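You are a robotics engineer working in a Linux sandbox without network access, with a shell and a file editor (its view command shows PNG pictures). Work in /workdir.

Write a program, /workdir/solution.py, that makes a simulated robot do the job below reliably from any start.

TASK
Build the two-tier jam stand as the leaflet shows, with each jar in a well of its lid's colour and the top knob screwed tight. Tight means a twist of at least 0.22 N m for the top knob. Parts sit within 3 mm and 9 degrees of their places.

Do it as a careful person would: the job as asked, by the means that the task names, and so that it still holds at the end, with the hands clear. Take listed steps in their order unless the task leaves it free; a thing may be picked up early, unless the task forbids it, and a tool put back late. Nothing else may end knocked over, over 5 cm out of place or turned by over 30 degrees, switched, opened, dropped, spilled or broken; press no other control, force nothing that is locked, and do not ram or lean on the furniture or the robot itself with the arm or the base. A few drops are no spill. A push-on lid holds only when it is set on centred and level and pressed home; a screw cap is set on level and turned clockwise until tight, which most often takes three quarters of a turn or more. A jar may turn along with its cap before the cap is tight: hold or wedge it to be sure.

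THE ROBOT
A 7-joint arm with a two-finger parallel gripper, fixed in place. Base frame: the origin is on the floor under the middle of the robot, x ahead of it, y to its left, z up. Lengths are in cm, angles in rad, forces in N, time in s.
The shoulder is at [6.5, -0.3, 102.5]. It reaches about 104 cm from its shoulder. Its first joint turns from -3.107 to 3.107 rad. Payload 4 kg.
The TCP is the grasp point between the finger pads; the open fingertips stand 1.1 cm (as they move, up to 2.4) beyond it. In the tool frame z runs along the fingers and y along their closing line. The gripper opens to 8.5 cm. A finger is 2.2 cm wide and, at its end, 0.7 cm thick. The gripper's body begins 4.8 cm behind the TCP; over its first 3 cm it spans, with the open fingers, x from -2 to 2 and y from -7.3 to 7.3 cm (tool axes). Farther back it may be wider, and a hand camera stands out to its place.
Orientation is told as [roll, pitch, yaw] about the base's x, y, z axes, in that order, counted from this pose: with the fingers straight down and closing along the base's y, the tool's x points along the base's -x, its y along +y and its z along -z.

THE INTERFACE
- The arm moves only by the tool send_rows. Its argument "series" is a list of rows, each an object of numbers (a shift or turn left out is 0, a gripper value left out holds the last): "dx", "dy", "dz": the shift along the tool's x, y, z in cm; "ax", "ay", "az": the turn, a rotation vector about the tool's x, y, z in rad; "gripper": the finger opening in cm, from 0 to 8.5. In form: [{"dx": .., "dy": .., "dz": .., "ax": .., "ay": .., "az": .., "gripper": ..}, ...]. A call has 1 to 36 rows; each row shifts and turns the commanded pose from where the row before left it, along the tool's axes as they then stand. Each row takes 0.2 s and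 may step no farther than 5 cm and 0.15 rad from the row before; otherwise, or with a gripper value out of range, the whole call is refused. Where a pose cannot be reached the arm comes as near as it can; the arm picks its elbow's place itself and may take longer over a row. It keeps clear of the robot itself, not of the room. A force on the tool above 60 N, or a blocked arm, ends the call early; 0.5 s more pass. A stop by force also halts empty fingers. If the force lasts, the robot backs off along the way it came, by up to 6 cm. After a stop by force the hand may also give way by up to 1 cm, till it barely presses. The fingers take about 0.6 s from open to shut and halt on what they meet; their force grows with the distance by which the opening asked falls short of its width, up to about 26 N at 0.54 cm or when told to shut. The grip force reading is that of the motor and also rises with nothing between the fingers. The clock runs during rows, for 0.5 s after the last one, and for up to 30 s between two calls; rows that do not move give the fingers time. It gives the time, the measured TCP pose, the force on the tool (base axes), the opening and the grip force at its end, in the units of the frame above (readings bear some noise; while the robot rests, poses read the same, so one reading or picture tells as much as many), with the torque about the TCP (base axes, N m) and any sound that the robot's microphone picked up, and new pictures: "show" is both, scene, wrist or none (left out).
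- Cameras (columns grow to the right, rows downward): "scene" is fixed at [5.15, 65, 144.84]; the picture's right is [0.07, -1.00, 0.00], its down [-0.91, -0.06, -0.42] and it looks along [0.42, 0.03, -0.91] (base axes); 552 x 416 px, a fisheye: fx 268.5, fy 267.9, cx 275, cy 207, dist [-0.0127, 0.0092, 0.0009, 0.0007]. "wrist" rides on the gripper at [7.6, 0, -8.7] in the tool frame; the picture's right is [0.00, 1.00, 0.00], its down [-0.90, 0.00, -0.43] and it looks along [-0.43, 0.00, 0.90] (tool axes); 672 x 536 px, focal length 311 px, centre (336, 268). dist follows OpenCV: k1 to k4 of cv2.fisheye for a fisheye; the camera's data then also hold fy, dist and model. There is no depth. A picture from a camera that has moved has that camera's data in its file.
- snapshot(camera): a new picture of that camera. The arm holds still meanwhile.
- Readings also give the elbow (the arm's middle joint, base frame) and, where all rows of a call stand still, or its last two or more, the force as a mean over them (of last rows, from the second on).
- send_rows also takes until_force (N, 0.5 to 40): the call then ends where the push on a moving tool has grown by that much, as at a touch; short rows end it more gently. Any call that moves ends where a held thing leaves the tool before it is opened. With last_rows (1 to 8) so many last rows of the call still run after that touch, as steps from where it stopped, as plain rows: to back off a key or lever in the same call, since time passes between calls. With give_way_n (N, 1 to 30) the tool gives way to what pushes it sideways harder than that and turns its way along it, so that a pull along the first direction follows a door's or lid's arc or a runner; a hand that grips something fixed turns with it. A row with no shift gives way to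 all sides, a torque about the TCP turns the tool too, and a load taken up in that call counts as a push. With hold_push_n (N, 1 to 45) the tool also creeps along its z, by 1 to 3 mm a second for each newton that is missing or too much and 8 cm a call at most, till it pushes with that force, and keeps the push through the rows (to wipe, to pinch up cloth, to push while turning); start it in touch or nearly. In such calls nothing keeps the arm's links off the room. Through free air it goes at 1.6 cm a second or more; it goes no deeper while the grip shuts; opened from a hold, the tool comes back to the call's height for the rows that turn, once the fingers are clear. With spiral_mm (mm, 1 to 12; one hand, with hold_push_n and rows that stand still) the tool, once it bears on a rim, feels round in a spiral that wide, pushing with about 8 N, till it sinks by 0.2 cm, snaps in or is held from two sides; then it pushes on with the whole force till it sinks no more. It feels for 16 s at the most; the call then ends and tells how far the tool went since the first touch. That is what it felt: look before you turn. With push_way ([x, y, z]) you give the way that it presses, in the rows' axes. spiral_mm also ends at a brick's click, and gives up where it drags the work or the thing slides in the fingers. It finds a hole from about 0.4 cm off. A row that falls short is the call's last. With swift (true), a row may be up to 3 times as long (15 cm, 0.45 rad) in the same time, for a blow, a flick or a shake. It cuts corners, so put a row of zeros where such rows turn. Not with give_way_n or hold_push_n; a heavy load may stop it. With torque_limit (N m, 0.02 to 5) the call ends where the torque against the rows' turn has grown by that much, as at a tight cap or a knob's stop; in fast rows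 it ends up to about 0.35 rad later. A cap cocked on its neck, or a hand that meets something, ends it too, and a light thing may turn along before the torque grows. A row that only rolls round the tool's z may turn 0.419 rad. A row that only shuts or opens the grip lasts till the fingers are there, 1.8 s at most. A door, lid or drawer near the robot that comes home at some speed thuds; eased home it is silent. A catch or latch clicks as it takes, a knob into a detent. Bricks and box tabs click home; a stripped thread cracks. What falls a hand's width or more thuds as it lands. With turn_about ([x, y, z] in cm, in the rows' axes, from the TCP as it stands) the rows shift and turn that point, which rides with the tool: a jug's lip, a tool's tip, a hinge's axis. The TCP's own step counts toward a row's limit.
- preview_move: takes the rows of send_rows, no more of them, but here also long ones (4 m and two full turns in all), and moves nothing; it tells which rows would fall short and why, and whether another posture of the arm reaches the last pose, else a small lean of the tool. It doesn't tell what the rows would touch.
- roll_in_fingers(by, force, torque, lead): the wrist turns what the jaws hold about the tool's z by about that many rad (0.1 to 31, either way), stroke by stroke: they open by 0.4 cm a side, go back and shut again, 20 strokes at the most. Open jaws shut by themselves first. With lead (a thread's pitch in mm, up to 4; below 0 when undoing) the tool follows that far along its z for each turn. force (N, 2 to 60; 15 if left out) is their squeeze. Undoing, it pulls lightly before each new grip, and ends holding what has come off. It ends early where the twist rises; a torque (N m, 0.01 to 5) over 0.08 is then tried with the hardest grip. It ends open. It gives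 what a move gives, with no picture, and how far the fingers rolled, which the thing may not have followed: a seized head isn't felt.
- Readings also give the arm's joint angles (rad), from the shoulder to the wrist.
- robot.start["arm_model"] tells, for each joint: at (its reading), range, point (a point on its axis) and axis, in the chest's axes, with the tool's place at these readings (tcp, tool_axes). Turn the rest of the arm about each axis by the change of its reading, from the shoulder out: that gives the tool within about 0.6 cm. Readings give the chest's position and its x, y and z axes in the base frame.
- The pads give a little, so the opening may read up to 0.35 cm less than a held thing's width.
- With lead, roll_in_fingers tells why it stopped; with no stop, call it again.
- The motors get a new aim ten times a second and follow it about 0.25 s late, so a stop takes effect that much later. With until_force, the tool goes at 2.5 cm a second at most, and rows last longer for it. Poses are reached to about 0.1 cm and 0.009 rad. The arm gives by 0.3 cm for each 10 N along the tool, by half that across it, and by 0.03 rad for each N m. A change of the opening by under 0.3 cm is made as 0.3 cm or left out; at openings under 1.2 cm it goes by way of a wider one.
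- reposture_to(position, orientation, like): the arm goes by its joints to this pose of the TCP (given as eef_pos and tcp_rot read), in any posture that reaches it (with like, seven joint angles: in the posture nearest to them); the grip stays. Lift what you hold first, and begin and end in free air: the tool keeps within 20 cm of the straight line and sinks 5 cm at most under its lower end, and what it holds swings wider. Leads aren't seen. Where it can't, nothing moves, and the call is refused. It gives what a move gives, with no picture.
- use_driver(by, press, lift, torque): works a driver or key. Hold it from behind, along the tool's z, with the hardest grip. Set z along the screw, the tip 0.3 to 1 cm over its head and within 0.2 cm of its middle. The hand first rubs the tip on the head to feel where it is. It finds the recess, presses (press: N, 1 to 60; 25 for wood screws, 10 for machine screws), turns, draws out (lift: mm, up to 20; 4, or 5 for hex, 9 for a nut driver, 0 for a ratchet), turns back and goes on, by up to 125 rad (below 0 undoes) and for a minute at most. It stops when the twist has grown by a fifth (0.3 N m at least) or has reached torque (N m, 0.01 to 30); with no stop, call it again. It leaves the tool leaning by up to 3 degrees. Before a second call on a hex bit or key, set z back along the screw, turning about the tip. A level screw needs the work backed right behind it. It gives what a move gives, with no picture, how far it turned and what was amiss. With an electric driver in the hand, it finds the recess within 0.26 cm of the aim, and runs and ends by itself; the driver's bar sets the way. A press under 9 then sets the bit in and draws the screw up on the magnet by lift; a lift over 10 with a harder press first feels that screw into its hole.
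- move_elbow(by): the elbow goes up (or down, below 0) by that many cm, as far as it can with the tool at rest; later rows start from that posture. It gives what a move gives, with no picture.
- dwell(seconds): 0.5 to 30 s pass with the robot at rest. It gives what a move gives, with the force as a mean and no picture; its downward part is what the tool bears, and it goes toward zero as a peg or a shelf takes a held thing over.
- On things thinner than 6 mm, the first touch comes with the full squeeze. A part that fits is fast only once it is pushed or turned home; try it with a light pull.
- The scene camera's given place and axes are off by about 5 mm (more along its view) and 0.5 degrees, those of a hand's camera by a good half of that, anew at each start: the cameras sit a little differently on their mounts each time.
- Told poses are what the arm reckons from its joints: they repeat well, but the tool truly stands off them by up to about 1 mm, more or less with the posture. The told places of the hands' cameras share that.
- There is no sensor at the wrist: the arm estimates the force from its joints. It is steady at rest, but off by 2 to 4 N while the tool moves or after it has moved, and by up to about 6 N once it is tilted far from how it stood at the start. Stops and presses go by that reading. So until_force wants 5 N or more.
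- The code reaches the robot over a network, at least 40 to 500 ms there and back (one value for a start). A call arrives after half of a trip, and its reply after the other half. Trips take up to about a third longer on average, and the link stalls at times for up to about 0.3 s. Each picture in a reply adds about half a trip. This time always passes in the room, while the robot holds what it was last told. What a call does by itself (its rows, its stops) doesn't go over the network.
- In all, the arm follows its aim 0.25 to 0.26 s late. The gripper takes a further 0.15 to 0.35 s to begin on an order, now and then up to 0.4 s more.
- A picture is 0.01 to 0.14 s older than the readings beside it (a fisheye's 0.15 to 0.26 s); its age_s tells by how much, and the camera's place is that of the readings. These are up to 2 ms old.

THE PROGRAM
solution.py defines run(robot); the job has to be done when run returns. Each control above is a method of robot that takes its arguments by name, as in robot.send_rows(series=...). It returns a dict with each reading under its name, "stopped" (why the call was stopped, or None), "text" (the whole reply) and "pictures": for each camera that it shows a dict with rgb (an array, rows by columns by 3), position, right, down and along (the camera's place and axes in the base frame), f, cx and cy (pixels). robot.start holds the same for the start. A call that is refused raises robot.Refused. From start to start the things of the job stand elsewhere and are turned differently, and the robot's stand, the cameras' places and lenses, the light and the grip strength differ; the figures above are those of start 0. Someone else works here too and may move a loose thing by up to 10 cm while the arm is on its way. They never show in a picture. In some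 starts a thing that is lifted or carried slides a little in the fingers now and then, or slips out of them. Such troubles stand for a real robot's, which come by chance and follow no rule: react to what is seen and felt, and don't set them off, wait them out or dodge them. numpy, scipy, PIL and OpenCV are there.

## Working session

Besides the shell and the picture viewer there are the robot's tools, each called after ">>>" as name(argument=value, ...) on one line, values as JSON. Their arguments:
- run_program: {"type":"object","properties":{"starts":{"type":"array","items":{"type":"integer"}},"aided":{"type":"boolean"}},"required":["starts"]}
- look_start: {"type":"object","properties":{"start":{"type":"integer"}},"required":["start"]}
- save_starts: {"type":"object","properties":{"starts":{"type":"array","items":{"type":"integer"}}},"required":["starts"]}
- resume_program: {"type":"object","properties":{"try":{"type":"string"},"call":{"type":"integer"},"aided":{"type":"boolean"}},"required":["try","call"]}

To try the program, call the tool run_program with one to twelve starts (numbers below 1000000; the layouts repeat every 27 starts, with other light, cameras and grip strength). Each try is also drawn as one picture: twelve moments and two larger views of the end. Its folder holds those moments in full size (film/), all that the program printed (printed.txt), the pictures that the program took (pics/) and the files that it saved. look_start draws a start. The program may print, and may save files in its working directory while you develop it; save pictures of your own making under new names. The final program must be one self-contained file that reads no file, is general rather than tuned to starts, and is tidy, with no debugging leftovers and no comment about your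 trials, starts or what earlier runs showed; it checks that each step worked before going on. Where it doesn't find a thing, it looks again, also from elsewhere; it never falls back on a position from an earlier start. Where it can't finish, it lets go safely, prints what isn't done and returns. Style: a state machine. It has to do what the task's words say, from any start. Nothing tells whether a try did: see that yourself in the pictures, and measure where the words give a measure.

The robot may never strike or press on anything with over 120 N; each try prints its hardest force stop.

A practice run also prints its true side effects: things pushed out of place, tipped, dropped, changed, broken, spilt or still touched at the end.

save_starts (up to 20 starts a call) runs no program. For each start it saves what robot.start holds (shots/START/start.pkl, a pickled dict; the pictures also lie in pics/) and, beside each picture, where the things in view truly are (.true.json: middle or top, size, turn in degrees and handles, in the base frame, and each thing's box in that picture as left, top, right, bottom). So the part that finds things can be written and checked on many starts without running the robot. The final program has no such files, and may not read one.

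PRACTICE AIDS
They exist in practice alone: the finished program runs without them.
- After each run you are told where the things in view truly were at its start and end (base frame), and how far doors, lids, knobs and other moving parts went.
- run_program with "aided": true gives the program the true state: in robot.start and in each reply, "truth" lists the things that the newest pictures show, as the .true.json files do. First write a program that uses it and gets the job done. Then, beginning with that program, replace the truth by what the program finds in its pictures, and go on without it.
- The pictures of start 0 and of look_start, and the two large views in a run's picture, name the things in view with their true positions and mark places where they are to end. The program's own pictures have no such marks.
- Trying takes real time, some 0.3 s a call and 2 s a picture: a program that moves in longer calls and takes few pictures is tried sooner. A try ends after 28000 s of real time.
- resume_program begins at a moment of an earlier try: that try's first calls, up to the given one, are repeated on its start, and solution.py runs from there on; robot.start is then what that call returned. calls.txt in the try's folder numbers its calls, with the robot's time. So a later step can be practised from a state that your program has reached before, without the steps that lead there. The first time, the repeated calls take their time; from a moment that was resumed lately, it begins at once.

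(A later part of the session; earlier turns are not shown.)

```bash
cd /workdir && sed -n 110,245p src/b_parts.py; cat src/a_base.py
```

```text
    low = 0.3 if upright else 1.0  # the rim on which a part stands lies in its shadow
    if kind in JARS:
        found = [round_edges(eye, r, LID, height - 0.05, 48, crease=0, low=0.15 if eye[2] > height else 1, sides=3)]
        found += [wall_edge(eye, GLASS, z, 48, 0.7) for z in LABEL]
        if not upright:
            body = [(0, 0, GLASS - 0.05, 0.3, height - 0.1)]
            found += [round_edges(eye, JAR_BASE, 0, LID, 48, crease=0, low=0.7),
                      round_edges(eye, GLASS, 0.4, 2.6, 0, sides=6)]
    elif kind in SLEEVES:
        found = [round_edges(eye, r, 0, height, 32, crease=end_on / 2, low=low, sides=int((1 + 3.4 * low) * height)),
                 round_edges(eye, SLEEVE_BORE, 0, height, 24, bore=True, crease=1, low=0, weight=end_on)]
    elif kind == WASHER:
        found = [round_edges(eye, r, 0, height, 40, crease=end_on, low=1 - upright),
                 round_edges(eye, WASHER_BORE, 0, height, 12, bore=True, crease=1, low=0, weight=end_on)]
    elif kind == KNOB:
        neck, shoulder = KNOB_HEAD
        body = [(0, 0, r - 0.05, neck + 0.05, shoulder - 0.05), (0, 0, KNOB_STEM - 0.05, 0.05, shoulder)]
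        found = [round_edges(eye, r, neck, shoulder, int(20 + 20 * end_on), crease=0, low=0.5, sides=3 if upright else 6),
                 round_edges(eye, KNOB_TOP, neck + 0.5, height, int(20 - 10 * end_on), crease=end_on, low=1),
                 round_edges(eye, KNOB_STEM, 0, neck + 0.5, 24, crease=end_on / 2, low=low, sides=8),
                 round_edges(eye, WASHER_BORE, 0, neck, 12, bore=True, crease=1, low=0, weight=end_on)]
    elif kind in TIERS:
        found = [round_edges(eye, r, 0, PLATE, 72, crease=0.3, low=0),
                 square_edges(eye, HUB, PLATE, height, 5, upright=0.5),
                 square_edges(eye, HOLE, 0, height, 2, upright=0, crease=1)]
        for middle, _ in wells(kind):
            found.append(round_edges(eye, WELL_RING, PLATE, RING, 20, middle, crease=0))
            found.append(round_edges(eye, WELL, PLATE, RING, 20, middle, bore=True, crease=0))
    else:
        found = [round_edges(eye, r, 0, FOOT_RIM, 72, crease=0, low=0.3),
                 round_edges(eye, STUD, POST_TOP + 0.5, height - 0.2, 12, crease=0, low=0, sides=8),
                 round_edges(eye, STUD_TIP, 0, height, 12, crease=1, low=0)]
    found = np.vstack(found)
    return found[passes(found[:, :3], eye, body)]


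class Thing:
    """A part and its pose: the middle of its underside, and its axes."""

    def __init__(self, kind, origin, axes=None, score=0.0):
        self.kind, self.score = kind, score
        self.origin = np.array(origin, float)
        self.axes = np.eye(3) if axes is None else np.array(axes, float)
        self.radius, self.height = SIZE[kind]
        self.poise = 0.0  # the evidence that a jar's ends are not swapped

    def copy(self):
        return Thing(self.kind, self.origin, self.axes, self.score)

    def take_pose(self, other):
        self.origin, self.axes = other.origin.copy(), other.axes.copy()

    def point(self, local):
        return self.origin + np.asarray(local, float) @ self.axes.T

    def out_of(self, origin, axes):
        """This thing, taken from a frame with this origin and these axes into the base frame."""
        return Thing(self.kind, origin + axes @ self.origin, axes @ self.axes, self.score)

    def into(self, origin, axes):
        return self.out_of(-axes.T @ origin, axes.T)

    @property
    def middle(self):
        return self.point(self.height / 2 * UP)

    @property
    def yaw(self):
        return float(np.arctan2(self.axes[1, 0], self.axes[0, 0]))

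    @property
    def lean(self):
        return float(np.arccos(np.clip(self.axes[2, 2], -1, 1)))

    @property
    def upright(self):
        return bool(self.lean < 0.6)

    @property
    def lying(self):
        return bool(abs(self.lean - np.pi / 2) < np.pi / 2 - 0.6)

    @property
    def level(self):
        """The height of what the thing rests on."""
        return self.middle[2] - (self.radius if self.lying else self.height / 2)

    def matches(self, other):
        """Whether two findings tell of the same part in the same pose."""
        parallel = self.axes[:, 2] @ other.axes[:, 2]
        parallel = parallel if self.kind == KNOB else abs(parallel)
        return self.kind == other.kind and apart(self.middle, other.middle) < 1.5 and parallel > 0.95

    def edges(self, eye):
        """Points, tangents and weights of the edges that are seen from eye."""
        found = outline(self.kind, (eye - self.origin) @ self.axes, self.upright)
        return self.point(found[:, :3]), found[:, 3:6] @ self.axes.T, found[:, 6]

    def solids(self):
        """Upright cylinders (x, y, radius, bottom, top) that enclose the thing."""
        if self.lying:
            overhang = max(self.height / 2 - 0.6 * self.radius, 0)
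            middles = self.middle + np.outer((-overhang, 0, overhang), self.axes[:, 2])
            return np.array([[x, y, 1.05 * self.radius, z - self.radius, z + self.radius] for x, y, z in middles])
        if self.kind == FOOT:
            shape = [(self.radius, FOOT_RIM), (4.0, 1.8), (POST * 2 ** 0.5, self.height)]
        elif self.kind in TIERS:
            shape = [(self.radius, RING), (HUB * 2 ** 0.5, self.height)]
        else:
            shape = [(self.radius, self.height)]
        x, y, z = self.middle - self.height / 2 * UP
        sway = np.sin(self.lean) * (self.lean > 0.1)
        return np.array([[x, y, r, z - sway * r, z + top + sway * r] for r, top in shape])


def resting(kind, spot, lean=0.0, yaw=0.0):
    """A part that rests with its middle above a spot, its top leaning toward yaw."""
    thing = Thing(kind, spot, spin(2, yaw) @ spin(1, lean))
    thing.origin += spot - at_height(thing.middle, thing.level)
    return thing


def solids_of(things):
    return np.vstack([np.zeros((0, 5))] + [thing.solids() for thing in things])


def carry_along(things, before, after):
    """Moves things as if they were fixed to a part that went from one pose to another."""
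    for thing in things:
        thing.take_pose(thing.into(before.origin, before.axes).out_of(after.origin, after.axes))


def shift_along(things, before, after):
    """Shifts things by as much as a part went from one pose to another."""
    for thing in things:
        thing.origin = thing.origin + after.origin - before.origin
"""Builds the two-tier jam stand of the leaflet.

The hand camera finds the parts by colour, locates them by fitting their outlines and
calibrates itself on them. A planner picks hand poses that are in reach and clear of
the other things. A state machine works through the leaflet's steps and checks each.
Lengths are in cm, angles in rad, all in the robot's base frame unless said otherwise.
"""
from collections import Counter, namedtuple
from enum import Enum
from itertools import islice

import cv2
import numpy as np
from scipy.spatial.transform import Rotation

UP = np.array([0.0, 0.0, 1.0])
TABLE = 74.0
HIGH = 106.0  # a hand at this height is above everything on the table


# ---------------------------------------------------------------- geometry

def wrap(angle, period=2 * np.pi):
    return (angle + period / 2) % period - period / 2


def unit(v):
    return v / max(np.linalg.norm(v), 1e-9)


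def ramp(x, low, high):
    """0 at low, 1 at high."""
    return np.clip((x - low) / (high - low), 0, 1)


def way(angle):
    """The level unit vector at this angle, or one for each of an array of angles."""
    return np.stack([np.cos(angle), np.sin(angle), np.zeros_like(angle)], -1)


def circle(count):
    return way((np.arange(count) + 0.5) * 2 * np.pi / max(count, 1))


def apart(a, b):
    """The level distance between points."""
    a, b = np.asarray(a), np.asarray(b)
    return np.hypot(a[..., 0] - b[..., 0], a[..., 1] - b[..., 1])


def bearing(a, b):
    """The direction in which b lies from a."""
    a, b = np.asarray(a), np.asarray(b)
    return np.arctan2(b[..., 1] - a[..., 1], b[..., 0] - a[..., 0])


def at_height(point, z):
    return np.array([point[0], point[1], z], float)


def combinations(*lists):
    """All ways to take one value from each list, as rows."""
    return np.stack(np.meshgrid(*lists, indexing="ij"), -1).reshape(-1, len(lists)).astype(float)


def separation(*gaps):
    """The signed distance that results from gaps along directions at right angles."""
    outside = np.sqrt(sum(np.maximum(gap, 0) ** 2 for gap in gaps))
    widest = gaps[0]
    for gap in gaps[1:]:
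        widest = np.maximum(widest, gap)
    return outside + np.minimum(widest, 0)


def rot(vector):
    return Rotation.from_rotvec(vector).as_matrix()


def rotvec(matrix):
    return Rotation.from_matrix(matrix).as_rotvec()


def spin(axis, angle):
    """Rotations about a coordinate axis (0, 1 or 2), for one angle or an array of them."""
    angle = np.asarray(angle, float)
    i, j = (axis + 1) % 3, (axis + 2) % 3
    m = np.zeros(angle.shape + (3, 3))
    m[..., axis, axis] = 1
    m[..., i, i] = m[..., j, j] = np.cos(angle)
    m[..., j, i] = np.sin(angle)
    m[..., i, j] = -np.sin(angle)
    return m


# ---------------------------------------------------------------- the robot's build

# A pose of the hand is [x, y, z, heading, tilt]: the camera is on the heading's side of the
# hand, and the fingers are swung that way from straight down by the tilt.

SHOULDER = np.array([6.0, 0.0, 102.47])
MAST = np.array([-7.7, 13.0])
UPPER_ARM, FOREARM, WRIST_TO_TCP = 42.1, 31.43, 30.95
JOINT_LIMITS = np.array([3.05, 2.2, 3.05, 2.53, 3.05, 2.04, 3.05])
FINGERS_DOWN = np.diag([-1.0, 1.0, -1.0])
OPEN, PAD = 8.5, 1.1  # the widest opening, and half the width of a finger


def azimuth(point):
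    return bearing(SHOULDER, point)


def radius(point):
    return apart(point, SHOULDER)


def attitude(heading, tilt):
    """The tool's axes at this heading and tilt."""
    return spin(2, heading) @ spin(1, -np.asarray(tilt)) @ np.diag([1.0, -1.0, -1.0])


def axes_at(poses):
    return attitude(poses[..., 3], poses[..., 4])


def raised(poses, height):
    return poses + np.multiply.outer(height, [0, 0, 1, 0, 0])


def at_pose(pose, z):
    return raised(pose, z - pose[2])


def ring_pose(angle, distance, z, tilt):
    """The pose at this azimuth and distance from the shoulder that heads outward."""
    return np.array([*at_height(SHOULDER + distance * way(angle), z), angle, tilt])


def arc(start, end):
    """A route from one pose to another that leads round the shoulder."""
    count = int(abs(azimuth(end) - azimuth(start)) / 0.5) + 2
    route = np.linspace(start, end, count)
    angles, distances = np.linspace(*[(azimuth(pose), radius(pose)) for pose in (start, end)], count).T
    route[:, :2] = (SHOULDER + distances[:, None] * way(angles))[:, :2]
    return route


def tool_pose(reply):
    turn = Rotation.from_euler("xyz", reply["tcp_rot"]).as_matrix()
    return np.array(reply["eef_pos"], float), turn @ FINGERS_DOWN


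def fingertip(opening):
    """How far the fingertips stand beyond the TCP."""
    return np.sqrt(5.7 ** 2 - (opening / 2 - 0.65) ** 2) - 3.3


def hand_hulls(opening):
    """Convex pieces of the hand that its camera sees, as corner points in the tool frame."""
    gap, tip = opening / 2, fingertip(opening)
    knuckle = combinations((-1.9, 1.9), (gap + 0.1, gap + 3.1), (tip - 4.7,))
    pad = np.vstack([combinations((-PAD, PAD), (gap, gap + 0.85), (tip,)),
                     combinations((-PAD, PAD), (gap, gap + 1.4), (tip - 1.9, tip - 3.8))])
    joint = np.vstack([combinations((-1.4, 1.4), (gap + 0.1, gap + 1.9), (tip - 3.5,)), knuckle])
    links = np.vstack([knuckle, combinations((-1.9, 1.9), (0.7, 7.3), (-7.0,))])
    right = [pad, joint, links]
    return right + [h * [1, -1, 1] for h in right] + [combinations((-2, 2), (-3.5, 3.5), (-4.8, -7.0))]


def hand_boxes(opening):
    """One half of the hand, from the fingertip to the wrist, as ranges along the tool's axes."""
    gap, tip = opening / 2, fingertip(opening)
    return np.array([[(-PAD, PAD), (gap, gap + 0.9), (tip - 1.0, tip)],
                     [(-PAD, PAD), (gap, gap + 1.35), (tip - 3.8, tip - 1.0)],
                     [(-1.95, 1.95), (gap, gap + 3.1), (-4.8, tip - 3.8)],
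                     [(-2.0, 2.0), (-1.0, 6.4 + 0.22 * gap), (-10.4, -4.8)],
                     [(-5.5, 0.0), (-1.0, 2.0), (-12.4, -8.7)],
                     [(0.0, 10.2), (-1.0, 1.5), (-12.5, -8.4)],
                     [(-3.75, 3.75), (-1.0, 3.75), (-15.0, -10.4)],
                     [(-4.5, 8.6), (-1.0, 4.6), (-17.5, -14.3)],
                     [(-4.5, 4.5), (-1.0, 4.5), (-WRIST_TO_TCP, -17.5)]])
```

```bash
cd /workdir && grep -n -B22 -A32 -m1 "ODD" runs/026_start9/log.txt | cut -c1-170; grep -c ODD runs/026_start9/log.txt
```

```text
186-    tier err[0.01, 0.05, 0.01] tilt 2/2.6 dyaw 0.4 sup 0.60 cov 0.33
187-LOWER #146 t392.2 pose[47.48, 38.84, 83.83, 1.01, 0.09] q[0.6, 0.8, -0.2, 1.4, 0.1, 0.9, 0.2]
188-    lowered err[0.05, -0.03, 0.09] tilt 3/2.6 above goal -0.06 [-1.0, -0.5, 1.6]
189-RELEASE #147 t394.2 pose[47.48, 38.83, 82.17, 1.01, 0.09] q[0.6, 0.8, -0.2, 1.5, 0.1, 0.8, 0.2]
190-CHECK #149 t397.3 pose[47.48, 38.83, 86.45, 1.01, 0.09] q[0.6, 0.7, -0.2, 1.4, 0.1, 0.9, 0.2]
191-  pic 39
192-    confirms True red jar err[-0.06, 0.07, 0.24] tilt 3/2.6 sup 0.61 cov 1.00
193-CHOOSE #150 t398.3 pose[47.48, 38.83, 86.45, 1.01, 0.09] q[0.6, 0.7, -0.2, 1.4, 0.1, 0.9, 0.2]
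194-  JOB orange jar ASIDE from[57.7, 8.8, 78.2] lean 3.1>1.6 score 0.71 to[59.9, 23.2, 76.1] grip h0.80 t1.05 cpu 0.5
195-APPROACH #150 t398.3 pose[47.48, 38.83, 86.45, 1.01, 0.09] q[0.6, 0.7, -0.2, 1.4, 0.1, 0.9, 0.2]
196-  pic 40
197-    tier err[0.08, 0.02, -0.1] tilt 3/2.0 dyaw 0.2 sup 0.60 cov 0.68
198-    stand True large tier sup 0.60 cov 0.68 err[0.08, 0.02, -0.1] tilt 3/2.0 dyaw 0.2
199-  pic 41
200-    stand None large tier sup 0.41 cov 0.09 err[0.08, 0.02, -0.1] tilt 3/2.0 dyaw 0.2
201-    thing err[-0.0, -0.1, 0.0] tilt 0/180.0 score 0.65
202-GRASP #156 t417.1 pose[57.55, 8.57, 82.01, 0.97, 1.05] q[-1.0, 1.3, -1.1, 2.0, -0.3, 0.0, 1.9]
203-    width 4.13
204-    gripped err[-0.04, -0.08, -0.01] tilt 0/180.0 25.6
205-CARRY #161 t428.9 pose[57.51, 8.57, 79.91, 0.97, 1.05] q[-1.0, 1.4, -1.1, 2.0, -0.3, 0.0, 1.9]
206-    carried err[0.04, 0.04, 0.1] tilt 90/90.4 4.13 [-0.8, -0.4, -1.3]
207-ALIGN #163 t441.0 pose[58.31, 23.88, 80.53, -0.41, -0.52] q[0.0, 1.4, -1.1, 0.7, -2.5, -1.7, 2.1]
208:  pic 42 ODD [('orange jar', [58.0, 24.0, 79.5], 90)]
209-    load err[-0.06, 0.06, 0.05] tilt 90/90.6 False sup 0.73 cov 0.65 slid 0.07
210-LOWER #165 t443.5 pose[58.37, 23.87, 80.55, -0.41, -0.53] q[0.0, 1.4, -1.1, 0.7, -2.5, -1.7, 2.1]
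211-    lowered err[-0.05, 0.05, 0.02] tilt 90/90.2 above goal 0.06 [-0.7, -0.5, -0.6]
212-RELEASE #166 t446.1 pose[58.37, 23.88, 77.08, -0.41, -0.53] q[0.0, 1.4, -1.1, 0.7, -2.5, -1.7, 2.1]
213-CHECK #168 t449.2 pose[58.38, 23.89, 81.4, -0.41, -0.53] q[0.0, 1.4, -1.1, 0.7, -2.5, -1.7, 2.1]
214-  pic 43 ODD [('orange jar', [58.0, 24.0, 76.1], 90)]
215-CHOOSE #169 t450.3 pose[58.38, 23.89, 81.4, -0.41, -0.53] q[0.0, 1.4, -1.1, 0.7, -2.5, -1.7, 2.1]
216-  JOB orange jar ASIDE from[56.4, 24.6, 76.1] lean 1.6>0.0 score 0.60 to[56.0, 26.0, 74.0] grip h-0.82 t-0.52 cpu 0.2
217-APPROACH #169 t450.3 pose[58.38, 23.89, 81.4, -0.41, -0.53] q[0.0, 1.4, -1.1, 0.7, -2.5, -1.7, 2.1]
218-    REFUSED reposture_to it found no way there; nothing moved
219-  pic 44 ODD [('orange jar', [58.0, 24.0, 76.1], 90)]
220-    tier err[0.06, 0.04, -0.1] tilt 3/2.3 dyaw 0.1 sup 0.63 cov 0.60
221-    stand True large tier sup 0.63 cov 0.60 err[0.06, 0.04, -0.1] tilt 3/2.3 dyaw 0.1
222-  pic 45 ODD [('orange jar', [58.0, 24.0, 76.1], 90)]
223-    tier err[0.11, 0.06, -0.11] tilt 3/2.1 dyaw 0.1 sup 0.42 cov 0.45
224-    stand True large tier sup 0.42 cov 0.45 err[0.11, 0.06, -0.11] tilt 3/2.1 dyaw 0.1
225-    thing err[-0.16, 0.02, -0.03] tilt 90/90.0 score 0.65
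226-GRASP #175 t470.4 pose[59.02, 23.52, 82.98, -0.41, -0.52] q[0.0, 1.4, -1.1, 0.6, -2.5, -1.8, 2.1]
227-    width 4.13
228-    gripped err[-0.16, 0.04, 0.02] tilt 90/90.0 25.8
229-CARRY #180 t482.3 pose[58.88, 23.58, 80.9, -0.4, -0.52] q[0.0, 1.4, -1.1, 0.6, -2.5, -1.7, 2.2]
230-    carried err[-0.07, -0.05, -0.12] tilt 0/0.3 4.13 [0.3, 2.8, -2.1]
231-ALIGN #182 t493.1 pose[54.84, 25.39, 80.77, 0.48, 1.05] q[-0.1, 1.2, -0.7, 2.4, -0.2, -1.3, 0.7]
232-  pic 46
233-    load err[-0.14, -0.14, -0.06] tilt 0/0.1 False sup 0.67 cov 0.65 slid 0.16
234-LOWER #184 t496.0 pose[54.91, 25.49, 80.65, 0.48, 1.05] q[-0.0, 1.2, -0.7, 2.4, -0.2, -1.3, 0.7]
235-    lowered err[-0.06, -0.1, -0.1] tilt 0/0.1 above goal 0.10 [-0.1, 3.9, -2.4]
236-RELEASE #185 t498.7 pose[54.91, 25.49, 77.19, 0.48, 1.05] q[-0.0, 1.3, -0.7, 2.3, -0.1, -1.4, 0.7]
237-CHECK #187 t501.9 pose[54.93, 25.49, 81.51, 0.48, 1.05] q[-0.1, 1.1, -0.7, 2.4, -0.2, -1.3, 0.7]
238-  pic 47
239-CHOOSE #188 t502.9 pose[54.93, 25.49, 81.51, 0.48, 1.05] q[-0.1, 1.1, -0.7, 2.4, -0.2, -1.3, 0.7]
240-  JOB green sleeve ASIDE from[22.4, 35.3, 75.2] lean 1.6>0.0 score 0.50 to[20.0, 52.0, 74.0] grip h-1.55 t1.05 cpu 2.1
4
```

```bash
cd /workdir && python3 dev/snap.py 026_start9 39 40r 41r 46r 47 48; sed -n 240,275p runs/026_start9/log.txt | cut -c1-170; grep -n "JOB" runs/026_start9/log.txt | cut -c1-150
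```

```text
  JOB green sleeve ASIDE from[22.4, 35.3, 75.2] lean 1.6>0.0 score 0.50 to[20.0, 52.0, 74.0] grip h-1.55 t1.05 cpu 2.1
APPROACH #188 t502.9 pose[54.93, 25.49, 81.51, 0.48, 1.05] q[-0.1, 1.1, -0.7, 2.4, -0.2, -1.3, 0.7]
  pic 48
    tier err[-0.02, 0.04, -0.11] tilt 3/1.5 dyaw -0.2 sup 0.55 cov 0.59
    stand True large tier sup 0.55 cov 0.59 err[-0.02, 0.04, -0.11] tilt 3/1.5 dyaw -0.2
  pic 49
    tier err[0.08, 0.06, -0.11] tilt 3/2.5 dyaw -0.8 sup 0.60 cov 0.71
    stand True large tier sup 0.60 cov 0.71 err[0.08, 0.06, -0.11] tilt 3/2.5 dyaw -0.8
    thing n/a score 0.00
CHOOSE #194 t524.2 pose[18.59, 36.55, 81.78, -0.32, 1.05] q[1.6, 1.0, -0.4, 1.8, -2.1, -1.5, 0.1]
  JOB red jar  from[70.5, 12.1, 74.0] lean 0.0>0.0 score 0.76 to[32.7, 47.8, 78.9] grip h0.00 t0.30 cpu 0.3
APPROACH #194 t524.2 pose[18.59, 36.55, 81.78, -0.32, 1.05] q[1.6, 1.0, -0.4, 1.8, -2.1, -1.5, 0.1]
  pic 50
    stand None large tier sup 0.20 cov 0.06 err[0.08, 0.06, -0.11] tilt 3/2.5 dyaw -0.8
  pic 51
    stand None foot sup 0.00 cov 0.00 err[0.07, 0.05, 0.0] tilt 0/0.0 dyaw 1.0
    thing err[-0.07, -0.03, 0.0] tilt 0/0.0 score 0.73
GRASP #200 t547.6 pose[70.34, 12.11, 83.44, 0.19, 0.3] q[0.2, 0.8, 0.0, 1.4, -0.0, 0.7, 0.0]
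    width 4.2
    gripped err[-0.12, -0.03, 0.03] tilt 0/0.0 25.8
CARRY #205 t558.3 pose[70.24, 12.1, 78.83, 0.19, 0.3] q[0.2, 0.9, 0.0, 1.4, -0.0, 0.5, 0.0]
    carried err[-0.08, -0.09, 0.0] tilt 2/2.2 4.2 [-0.2, 1.6, -1.0]
ALIGN #207 t568.9 pose[32.6, 47.76, 86.28, 0.8, 0.26] q[1.1, 0.6, -0.0, 1.7, 0.2, 0.6, -0.4]
  pic 52
    load err[-0.0, -0.1, -0.0] tilt 2/2.2 False sup 0.94 cov 0.48 slid 0.08
    tier err[0.06, -0.03, -0.1] tilt 3/1.5 dyaw 0.5 sup 0.58 cov 0.42
    stand True large tier sup 0.58 cov 0.42 err[0.06, -0.03, -0.1] tilt 3/1.5 dyaw 0.5
    tier err[0.08, -0.03, -0.1] tilt 3/1.4 dyaw 0.7 sup 0.57 cov 0.42
  pic 53
    load err[-0.08, -0.07, 0.05] tilt 2/1.5 False sup 0.92 cov 0.48 slid 0.02
    tier err[0.07, -0.01, -0.1] tilt 3/1.7 dyaw 0.7 sup 0.56 cov 0.40
    stand True large tier sup 0.56 cov 0.40 err[0.07, -0.01, -0.1] tilt 3/1.7 dyaw 0.7
    tier err[0.07, -0.01, -0.1] tilt 3/1.7 dyaw 0.7 sup 0.56 cov 0.40
LOWER #211 t575.4 pose[32.36, 47.41, 83.97, 0.8, 0.27] q[1.1, 0.6, 0.0, 1.8, 0.2, 0.5, -0.4]
    lowered err[-0.05, 0.02, 0.03] tilt 2/1.5 above goal -0.22 [-0.9, 1.7, 3.0]
RELEASE #212 t577.4 pose[32.36, 47.43, 82.33, 0.8, 0.27] q[1.1, 0.7, 0.0, 1.8, 0.2, 0.5, -0.5]
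23:  JOB black sleeve  from[13.2, 42.3, 74.0] lean 0.0>0.0 score 0.75 to[40.0, 43.1, 76.0] grip h-1.07 t0.93 cpu 1.3
48:  JOB large tier  from[23.0, 64.6, 74.0] lean 0.0>0.0 score 0.63 to[40.0, 43.2, 78.0] grip h0.42 t0.93 cpu 1.5
72:  JOB red jar  from[55.8, 51.4, 74.0] lean 0.0>0.0 score 0.80 to[44.4, 50.8, 78.7] grip h0.26 t0.15 cpu 0.7
103:  JOB orange jar  from[57.4, 34.5, 74.0] lean 0.0>0.0 score 0.66 to[48.4, 45.6, 78.5] grip h0.26 t0.00 cpu 0.2
132:  JOB orange jar  from[46.4, 9.8, 74.0] lean 0.0>0.0 score 0.66 to[37.7, 51.6, 78.6] grip h-0.26 t0.15 cpu 0.4
163:  JOB red jar  from[62.2, 26.1, 74.0] lean 0.0>0.0 score 0.80 to[47.5, 38.8, 78.6] grip h0.00 t0.15 cpu 0.2
194:  JOB orange jar ASIDE from[57.7, 8.8, 78.2] lean 3.1>1.6 score 0.71 to[59.9, 23.2, 76.1] grip h0.80 t1.05 cpu 0.5
216:  JOB orange jar ASIDE from[56.4, 24.6, 76.1] lean 1.6>0.0 score 0.60 to[56.0, 26.0, 74.0] grip h-0.82 t-0.52 cpu 0.2
240:  JOB green sleeve ASIDE from[22.4, 35.3, 75.2] lean 1.6>0.0 score 0.50 to[20.0, 52.0, 74.0] grip h-1.55 t1.05 cpu 2.1
250:  JOB red jar  from[70.5, 12.1, 74.0] lean 0.0>0.0 score 0.76 to[32.7, 47.8, 78.9] grip h0.00 t0.30 cpu 0.3
280:  JOB orange jar  from[56.0, 26.1, 74.0] lean 0.0>0.0 score 0.72 to[42.3, 34.8, 78.7] grip h0.00 t0.30 cpu 0.2
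311:  JOB orange jar  from[63.7, 15.3, 74.0] lean 0.0>0.0 score 0.71 to[31.6, 41.2, 78.8] grip h0.00 t0.30 cpu 0.3
341:  JOB red jar  from[69.3, 2.2, 74.0] lean 0.0>0.0 score 0.83 to[35.6, 35.7, 79.0] grip h-0.53 t0.15 cpu 0.3
383:  JOB brass sleeve  from[52.3, 58.4, 74.0] lean 0.0>0.0 score 0.67 to[40.1, 43.2, 80.8] grip h0.53 t0.60 cpu 0.8
408:  JOB small tier  from[78.1, 36.2, 74.0] lean 0.0>0.0 score 0.71 to[40.1, 43.1, 86.0] grip h0.70 t0.75 cpu 0.4
432:  JOB purple jar  from[36.6, 27.6, 74.0] lean 0.0>0.0 score 0.73 to[42.6, 47.6, 86.7] grip h0.53 t0.30 cpu 0.4
461:  JOB purple jar  from[44.3, 26.7, 74.0] lean 0.0>0.0 score 0.77 to[44.4, 40.7, 86.7] grip h0.53 t0.30 cpu 0.4
492:  JOB purple jar  from[61.4, 45.4, 74.0] lean 0.0>0.0 score 0.78 to[35.7, 45.7, 86.7] grip h-0.53 t0.30 cpu 0.5
523:  JOB purple jar  from[49.6, 17.4, 74.0] lean 0.0>0.0 score 0.70 to[37.5, 39.0, 86.8] grip h0.00 t0.15 cpu 0.5
566:  JOB green sleeve  from[21.9, 35.3, 74.0] lean 0.0>0.0 score 0.70 to[40.1, 43.3, 88.8] grip h-1.07 t0.60 cpu 0.3
592:  JOB washer  from[4.9, 50.4, 74.0] lean 0.0>0.0 score 0.76 to[40.0, 43.2, 92.2] grip h0.00 t0.45 cpu 0.4
617:  JOB top knob  from[28.5, 25.1, 74.0] lean 0.0>0.0 score 0.61 to[40.0, 43.2, 93.0] grip h0.00 t0.00 cpu 0.2
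```

View /workdir/pics/a.png

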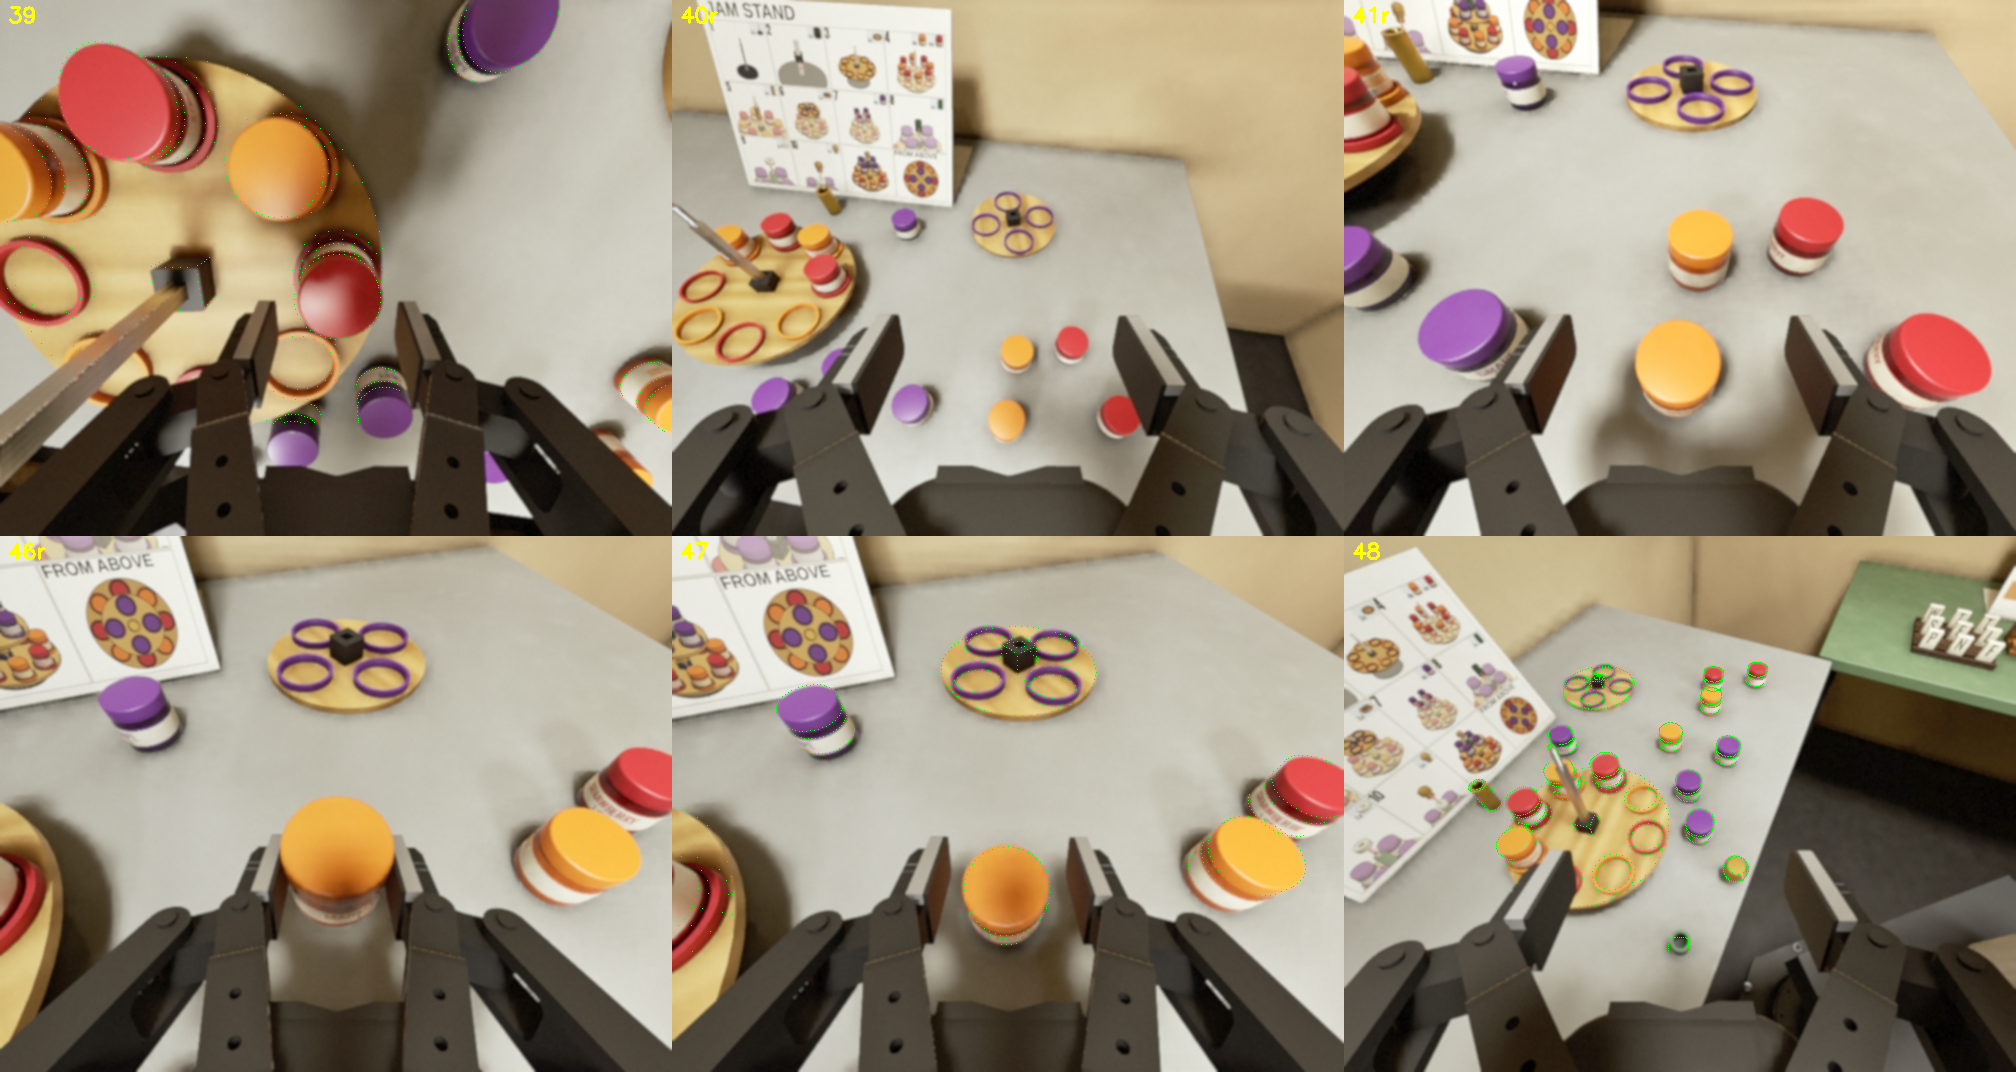

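View /workdir/runs/026_start9/film.png

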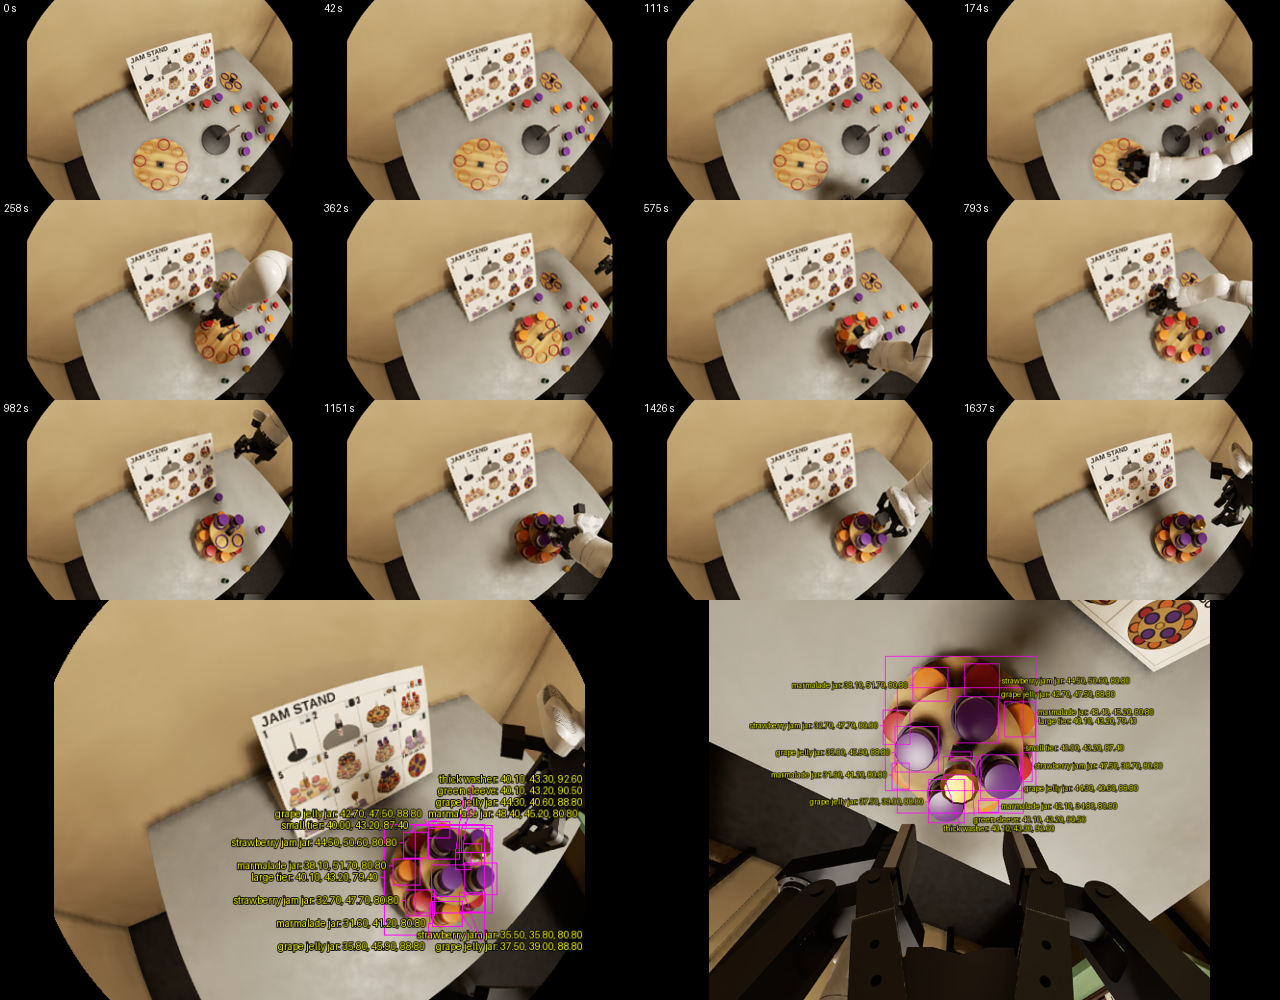

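```bash
cd /workdir && cp -r src src_v18 && cat dev/lib.py | head -40; cat dev/exp.py | head -60; cat build.sh; cat dev/ed.py
```

```text
import pickle,json,glob,time,sys
for f in sorted(glob.glob('/workdir/src/[a-z]_*.py')): exec(compile(open(f).read(),f,'exec'))
def truth(s): return json.load(open(f'/workdir/shots/{s%27}/pics/000_scene.true.json'))['things']
TN={'jam stand foot':FOOT,'large tier':LARGE,'small tier':SMALL,'strawberry jam jar':RED,'marmalade jar':ORANGE,'grape jelly jar':PURPLE,'short black sleeve':BLACK,'long brass sleeve':BRASS,'green sleeve':GREEN,'thick washer':WASHER,'top knob':KNOB}
def draw(v,things,k=1,gam=.75,label=True):
    im=cv2.resize(((v.rgb/255)**gam*255).astype(np.uint8)[:,:,::-1],None,fx=k,fy=k,interpolation=cv2.INTER_CUBIC)
    for t in things:
        _,uv,n,w,_=v.trace(t)
        for (x,y),ok,ww in zip(uv,sample(v.clear,uv),w): 
            if abs(x)<2000 and abs(y)<2000 and ww>0 and ok>.99: cv2.circle(im,(int(round((x+.5)*k-.5)),int(round((y+.5)*k-.5))),0 if k<2 else 1,(0,255,0),-1)
        if label:
            x,y=v.project(t.middle)*k
            if abs(x)<5000 and abs(y)<5000: cv2.putText(im,f'{t.kind[:3]}{t.score:.2f}',(int(x)+12,int(y)),0,.4,(255,255,0),1)
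    return im
def learn_cast(V,m): m.learn_cast(V)
SURV=[(int(f.split('start')[1].split('/')[0]),f) for f in sorted(glob.glob('/workdir/runs/009*/shots.pkl')+glob.glob('/workdir/runs/013*/shots.pkl'))]

_rate=rate
def rate(v,t,r): return _rate(v,t,r) if t.upright else 0.9
def run(robot):
    b=_B[0]=Builder(_Robot(robot)); arm,w=b.arm,b.world; rng=np.random.default_rng(int(robot.start['eef_pos'][0]*10))
    def move(t,lean):
        w.handled[t]=0
        for spot in islice(free_spots(w,t,w.stand[0].origin),4):
            for k in range(4):
                b.job=Job(t,resting(t.kind,spot,lean,rng.random()*6.28)); b.plan=Planner(w,t).transfer(b.job)
                if b.plan:
                    s=State.APPROACH
                    while s not in (State.CHOOSE,State.RECOVER,State.FIND_STAND): s=getattr(b,s.name.lower())()
                    _log('LAID',t.kind,lean,_r(t.middle),_r(t.axes[:,2]),_err(t)); _STATE[0]='laid'
                    for turn,d,h,tl in((-.9,6,88,.6),(.9,8,88,.75)): b.peer(at_height(t.middle,TABLE),turn,d,h,tl)
                    return True
    try:
        b.survey(); w.stand=w.loose(FOOT); b.study()
        for kind,n in ((KNOB,2),(BRASS,1),(GREEN,1),(BLACK,1),(RED,2),(ORANGE,2),(PURPLE,2)):
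          try:
            for t in sorted(w.loose(kind),key=lambda t:abs(radius(t.origin)-55)):
                if move(t,np.pi/2):
                    b.peer(at_height(t.middle,TABLE),0,6,100,.6)
                    if n>1 and t.lying: move(t,np.pi)
                    break
          except Halted as e:
            _log('HALT',e); print('HALT',e)
            if b.load: return
            b.rise()
        b.visits[State.SEARCH]=1; w.missing=lambda:Counter([KNOB]); b.search()
    finally:
        [_pk.dump(_SNAP[i:i+20],open(f'snaps{i//20:03}.pkl','wb')) for i in range(0,len(_SNAP),20)]; w.__dict__.pop('missing',0); _save(b,'choose'); _pk.dump(_SAVED,open('states.pkl','wb')); print(_CALLS)
#!/bin/sh
cd /workdir; cat src/[a-z]_*.py > solution.py; for f in "$@"; do cat dev/$f.py >> solution.py; done; python -c "import solution" && wc -l solution.py
def sub(p,a,b):
    p='/workdir/'+p; s=open(p).read(); assert s.count(a)>=1,(p,a); open(p,'w').write(s.replace(a,b))
def between(p,a,b,new):
    p='/workdir/'+p; s=open(p).read(); i=s.index(a); j=s.index(b,i) if b else len(s); open(p,'w').write(s[:i]+new+s[j:])
```

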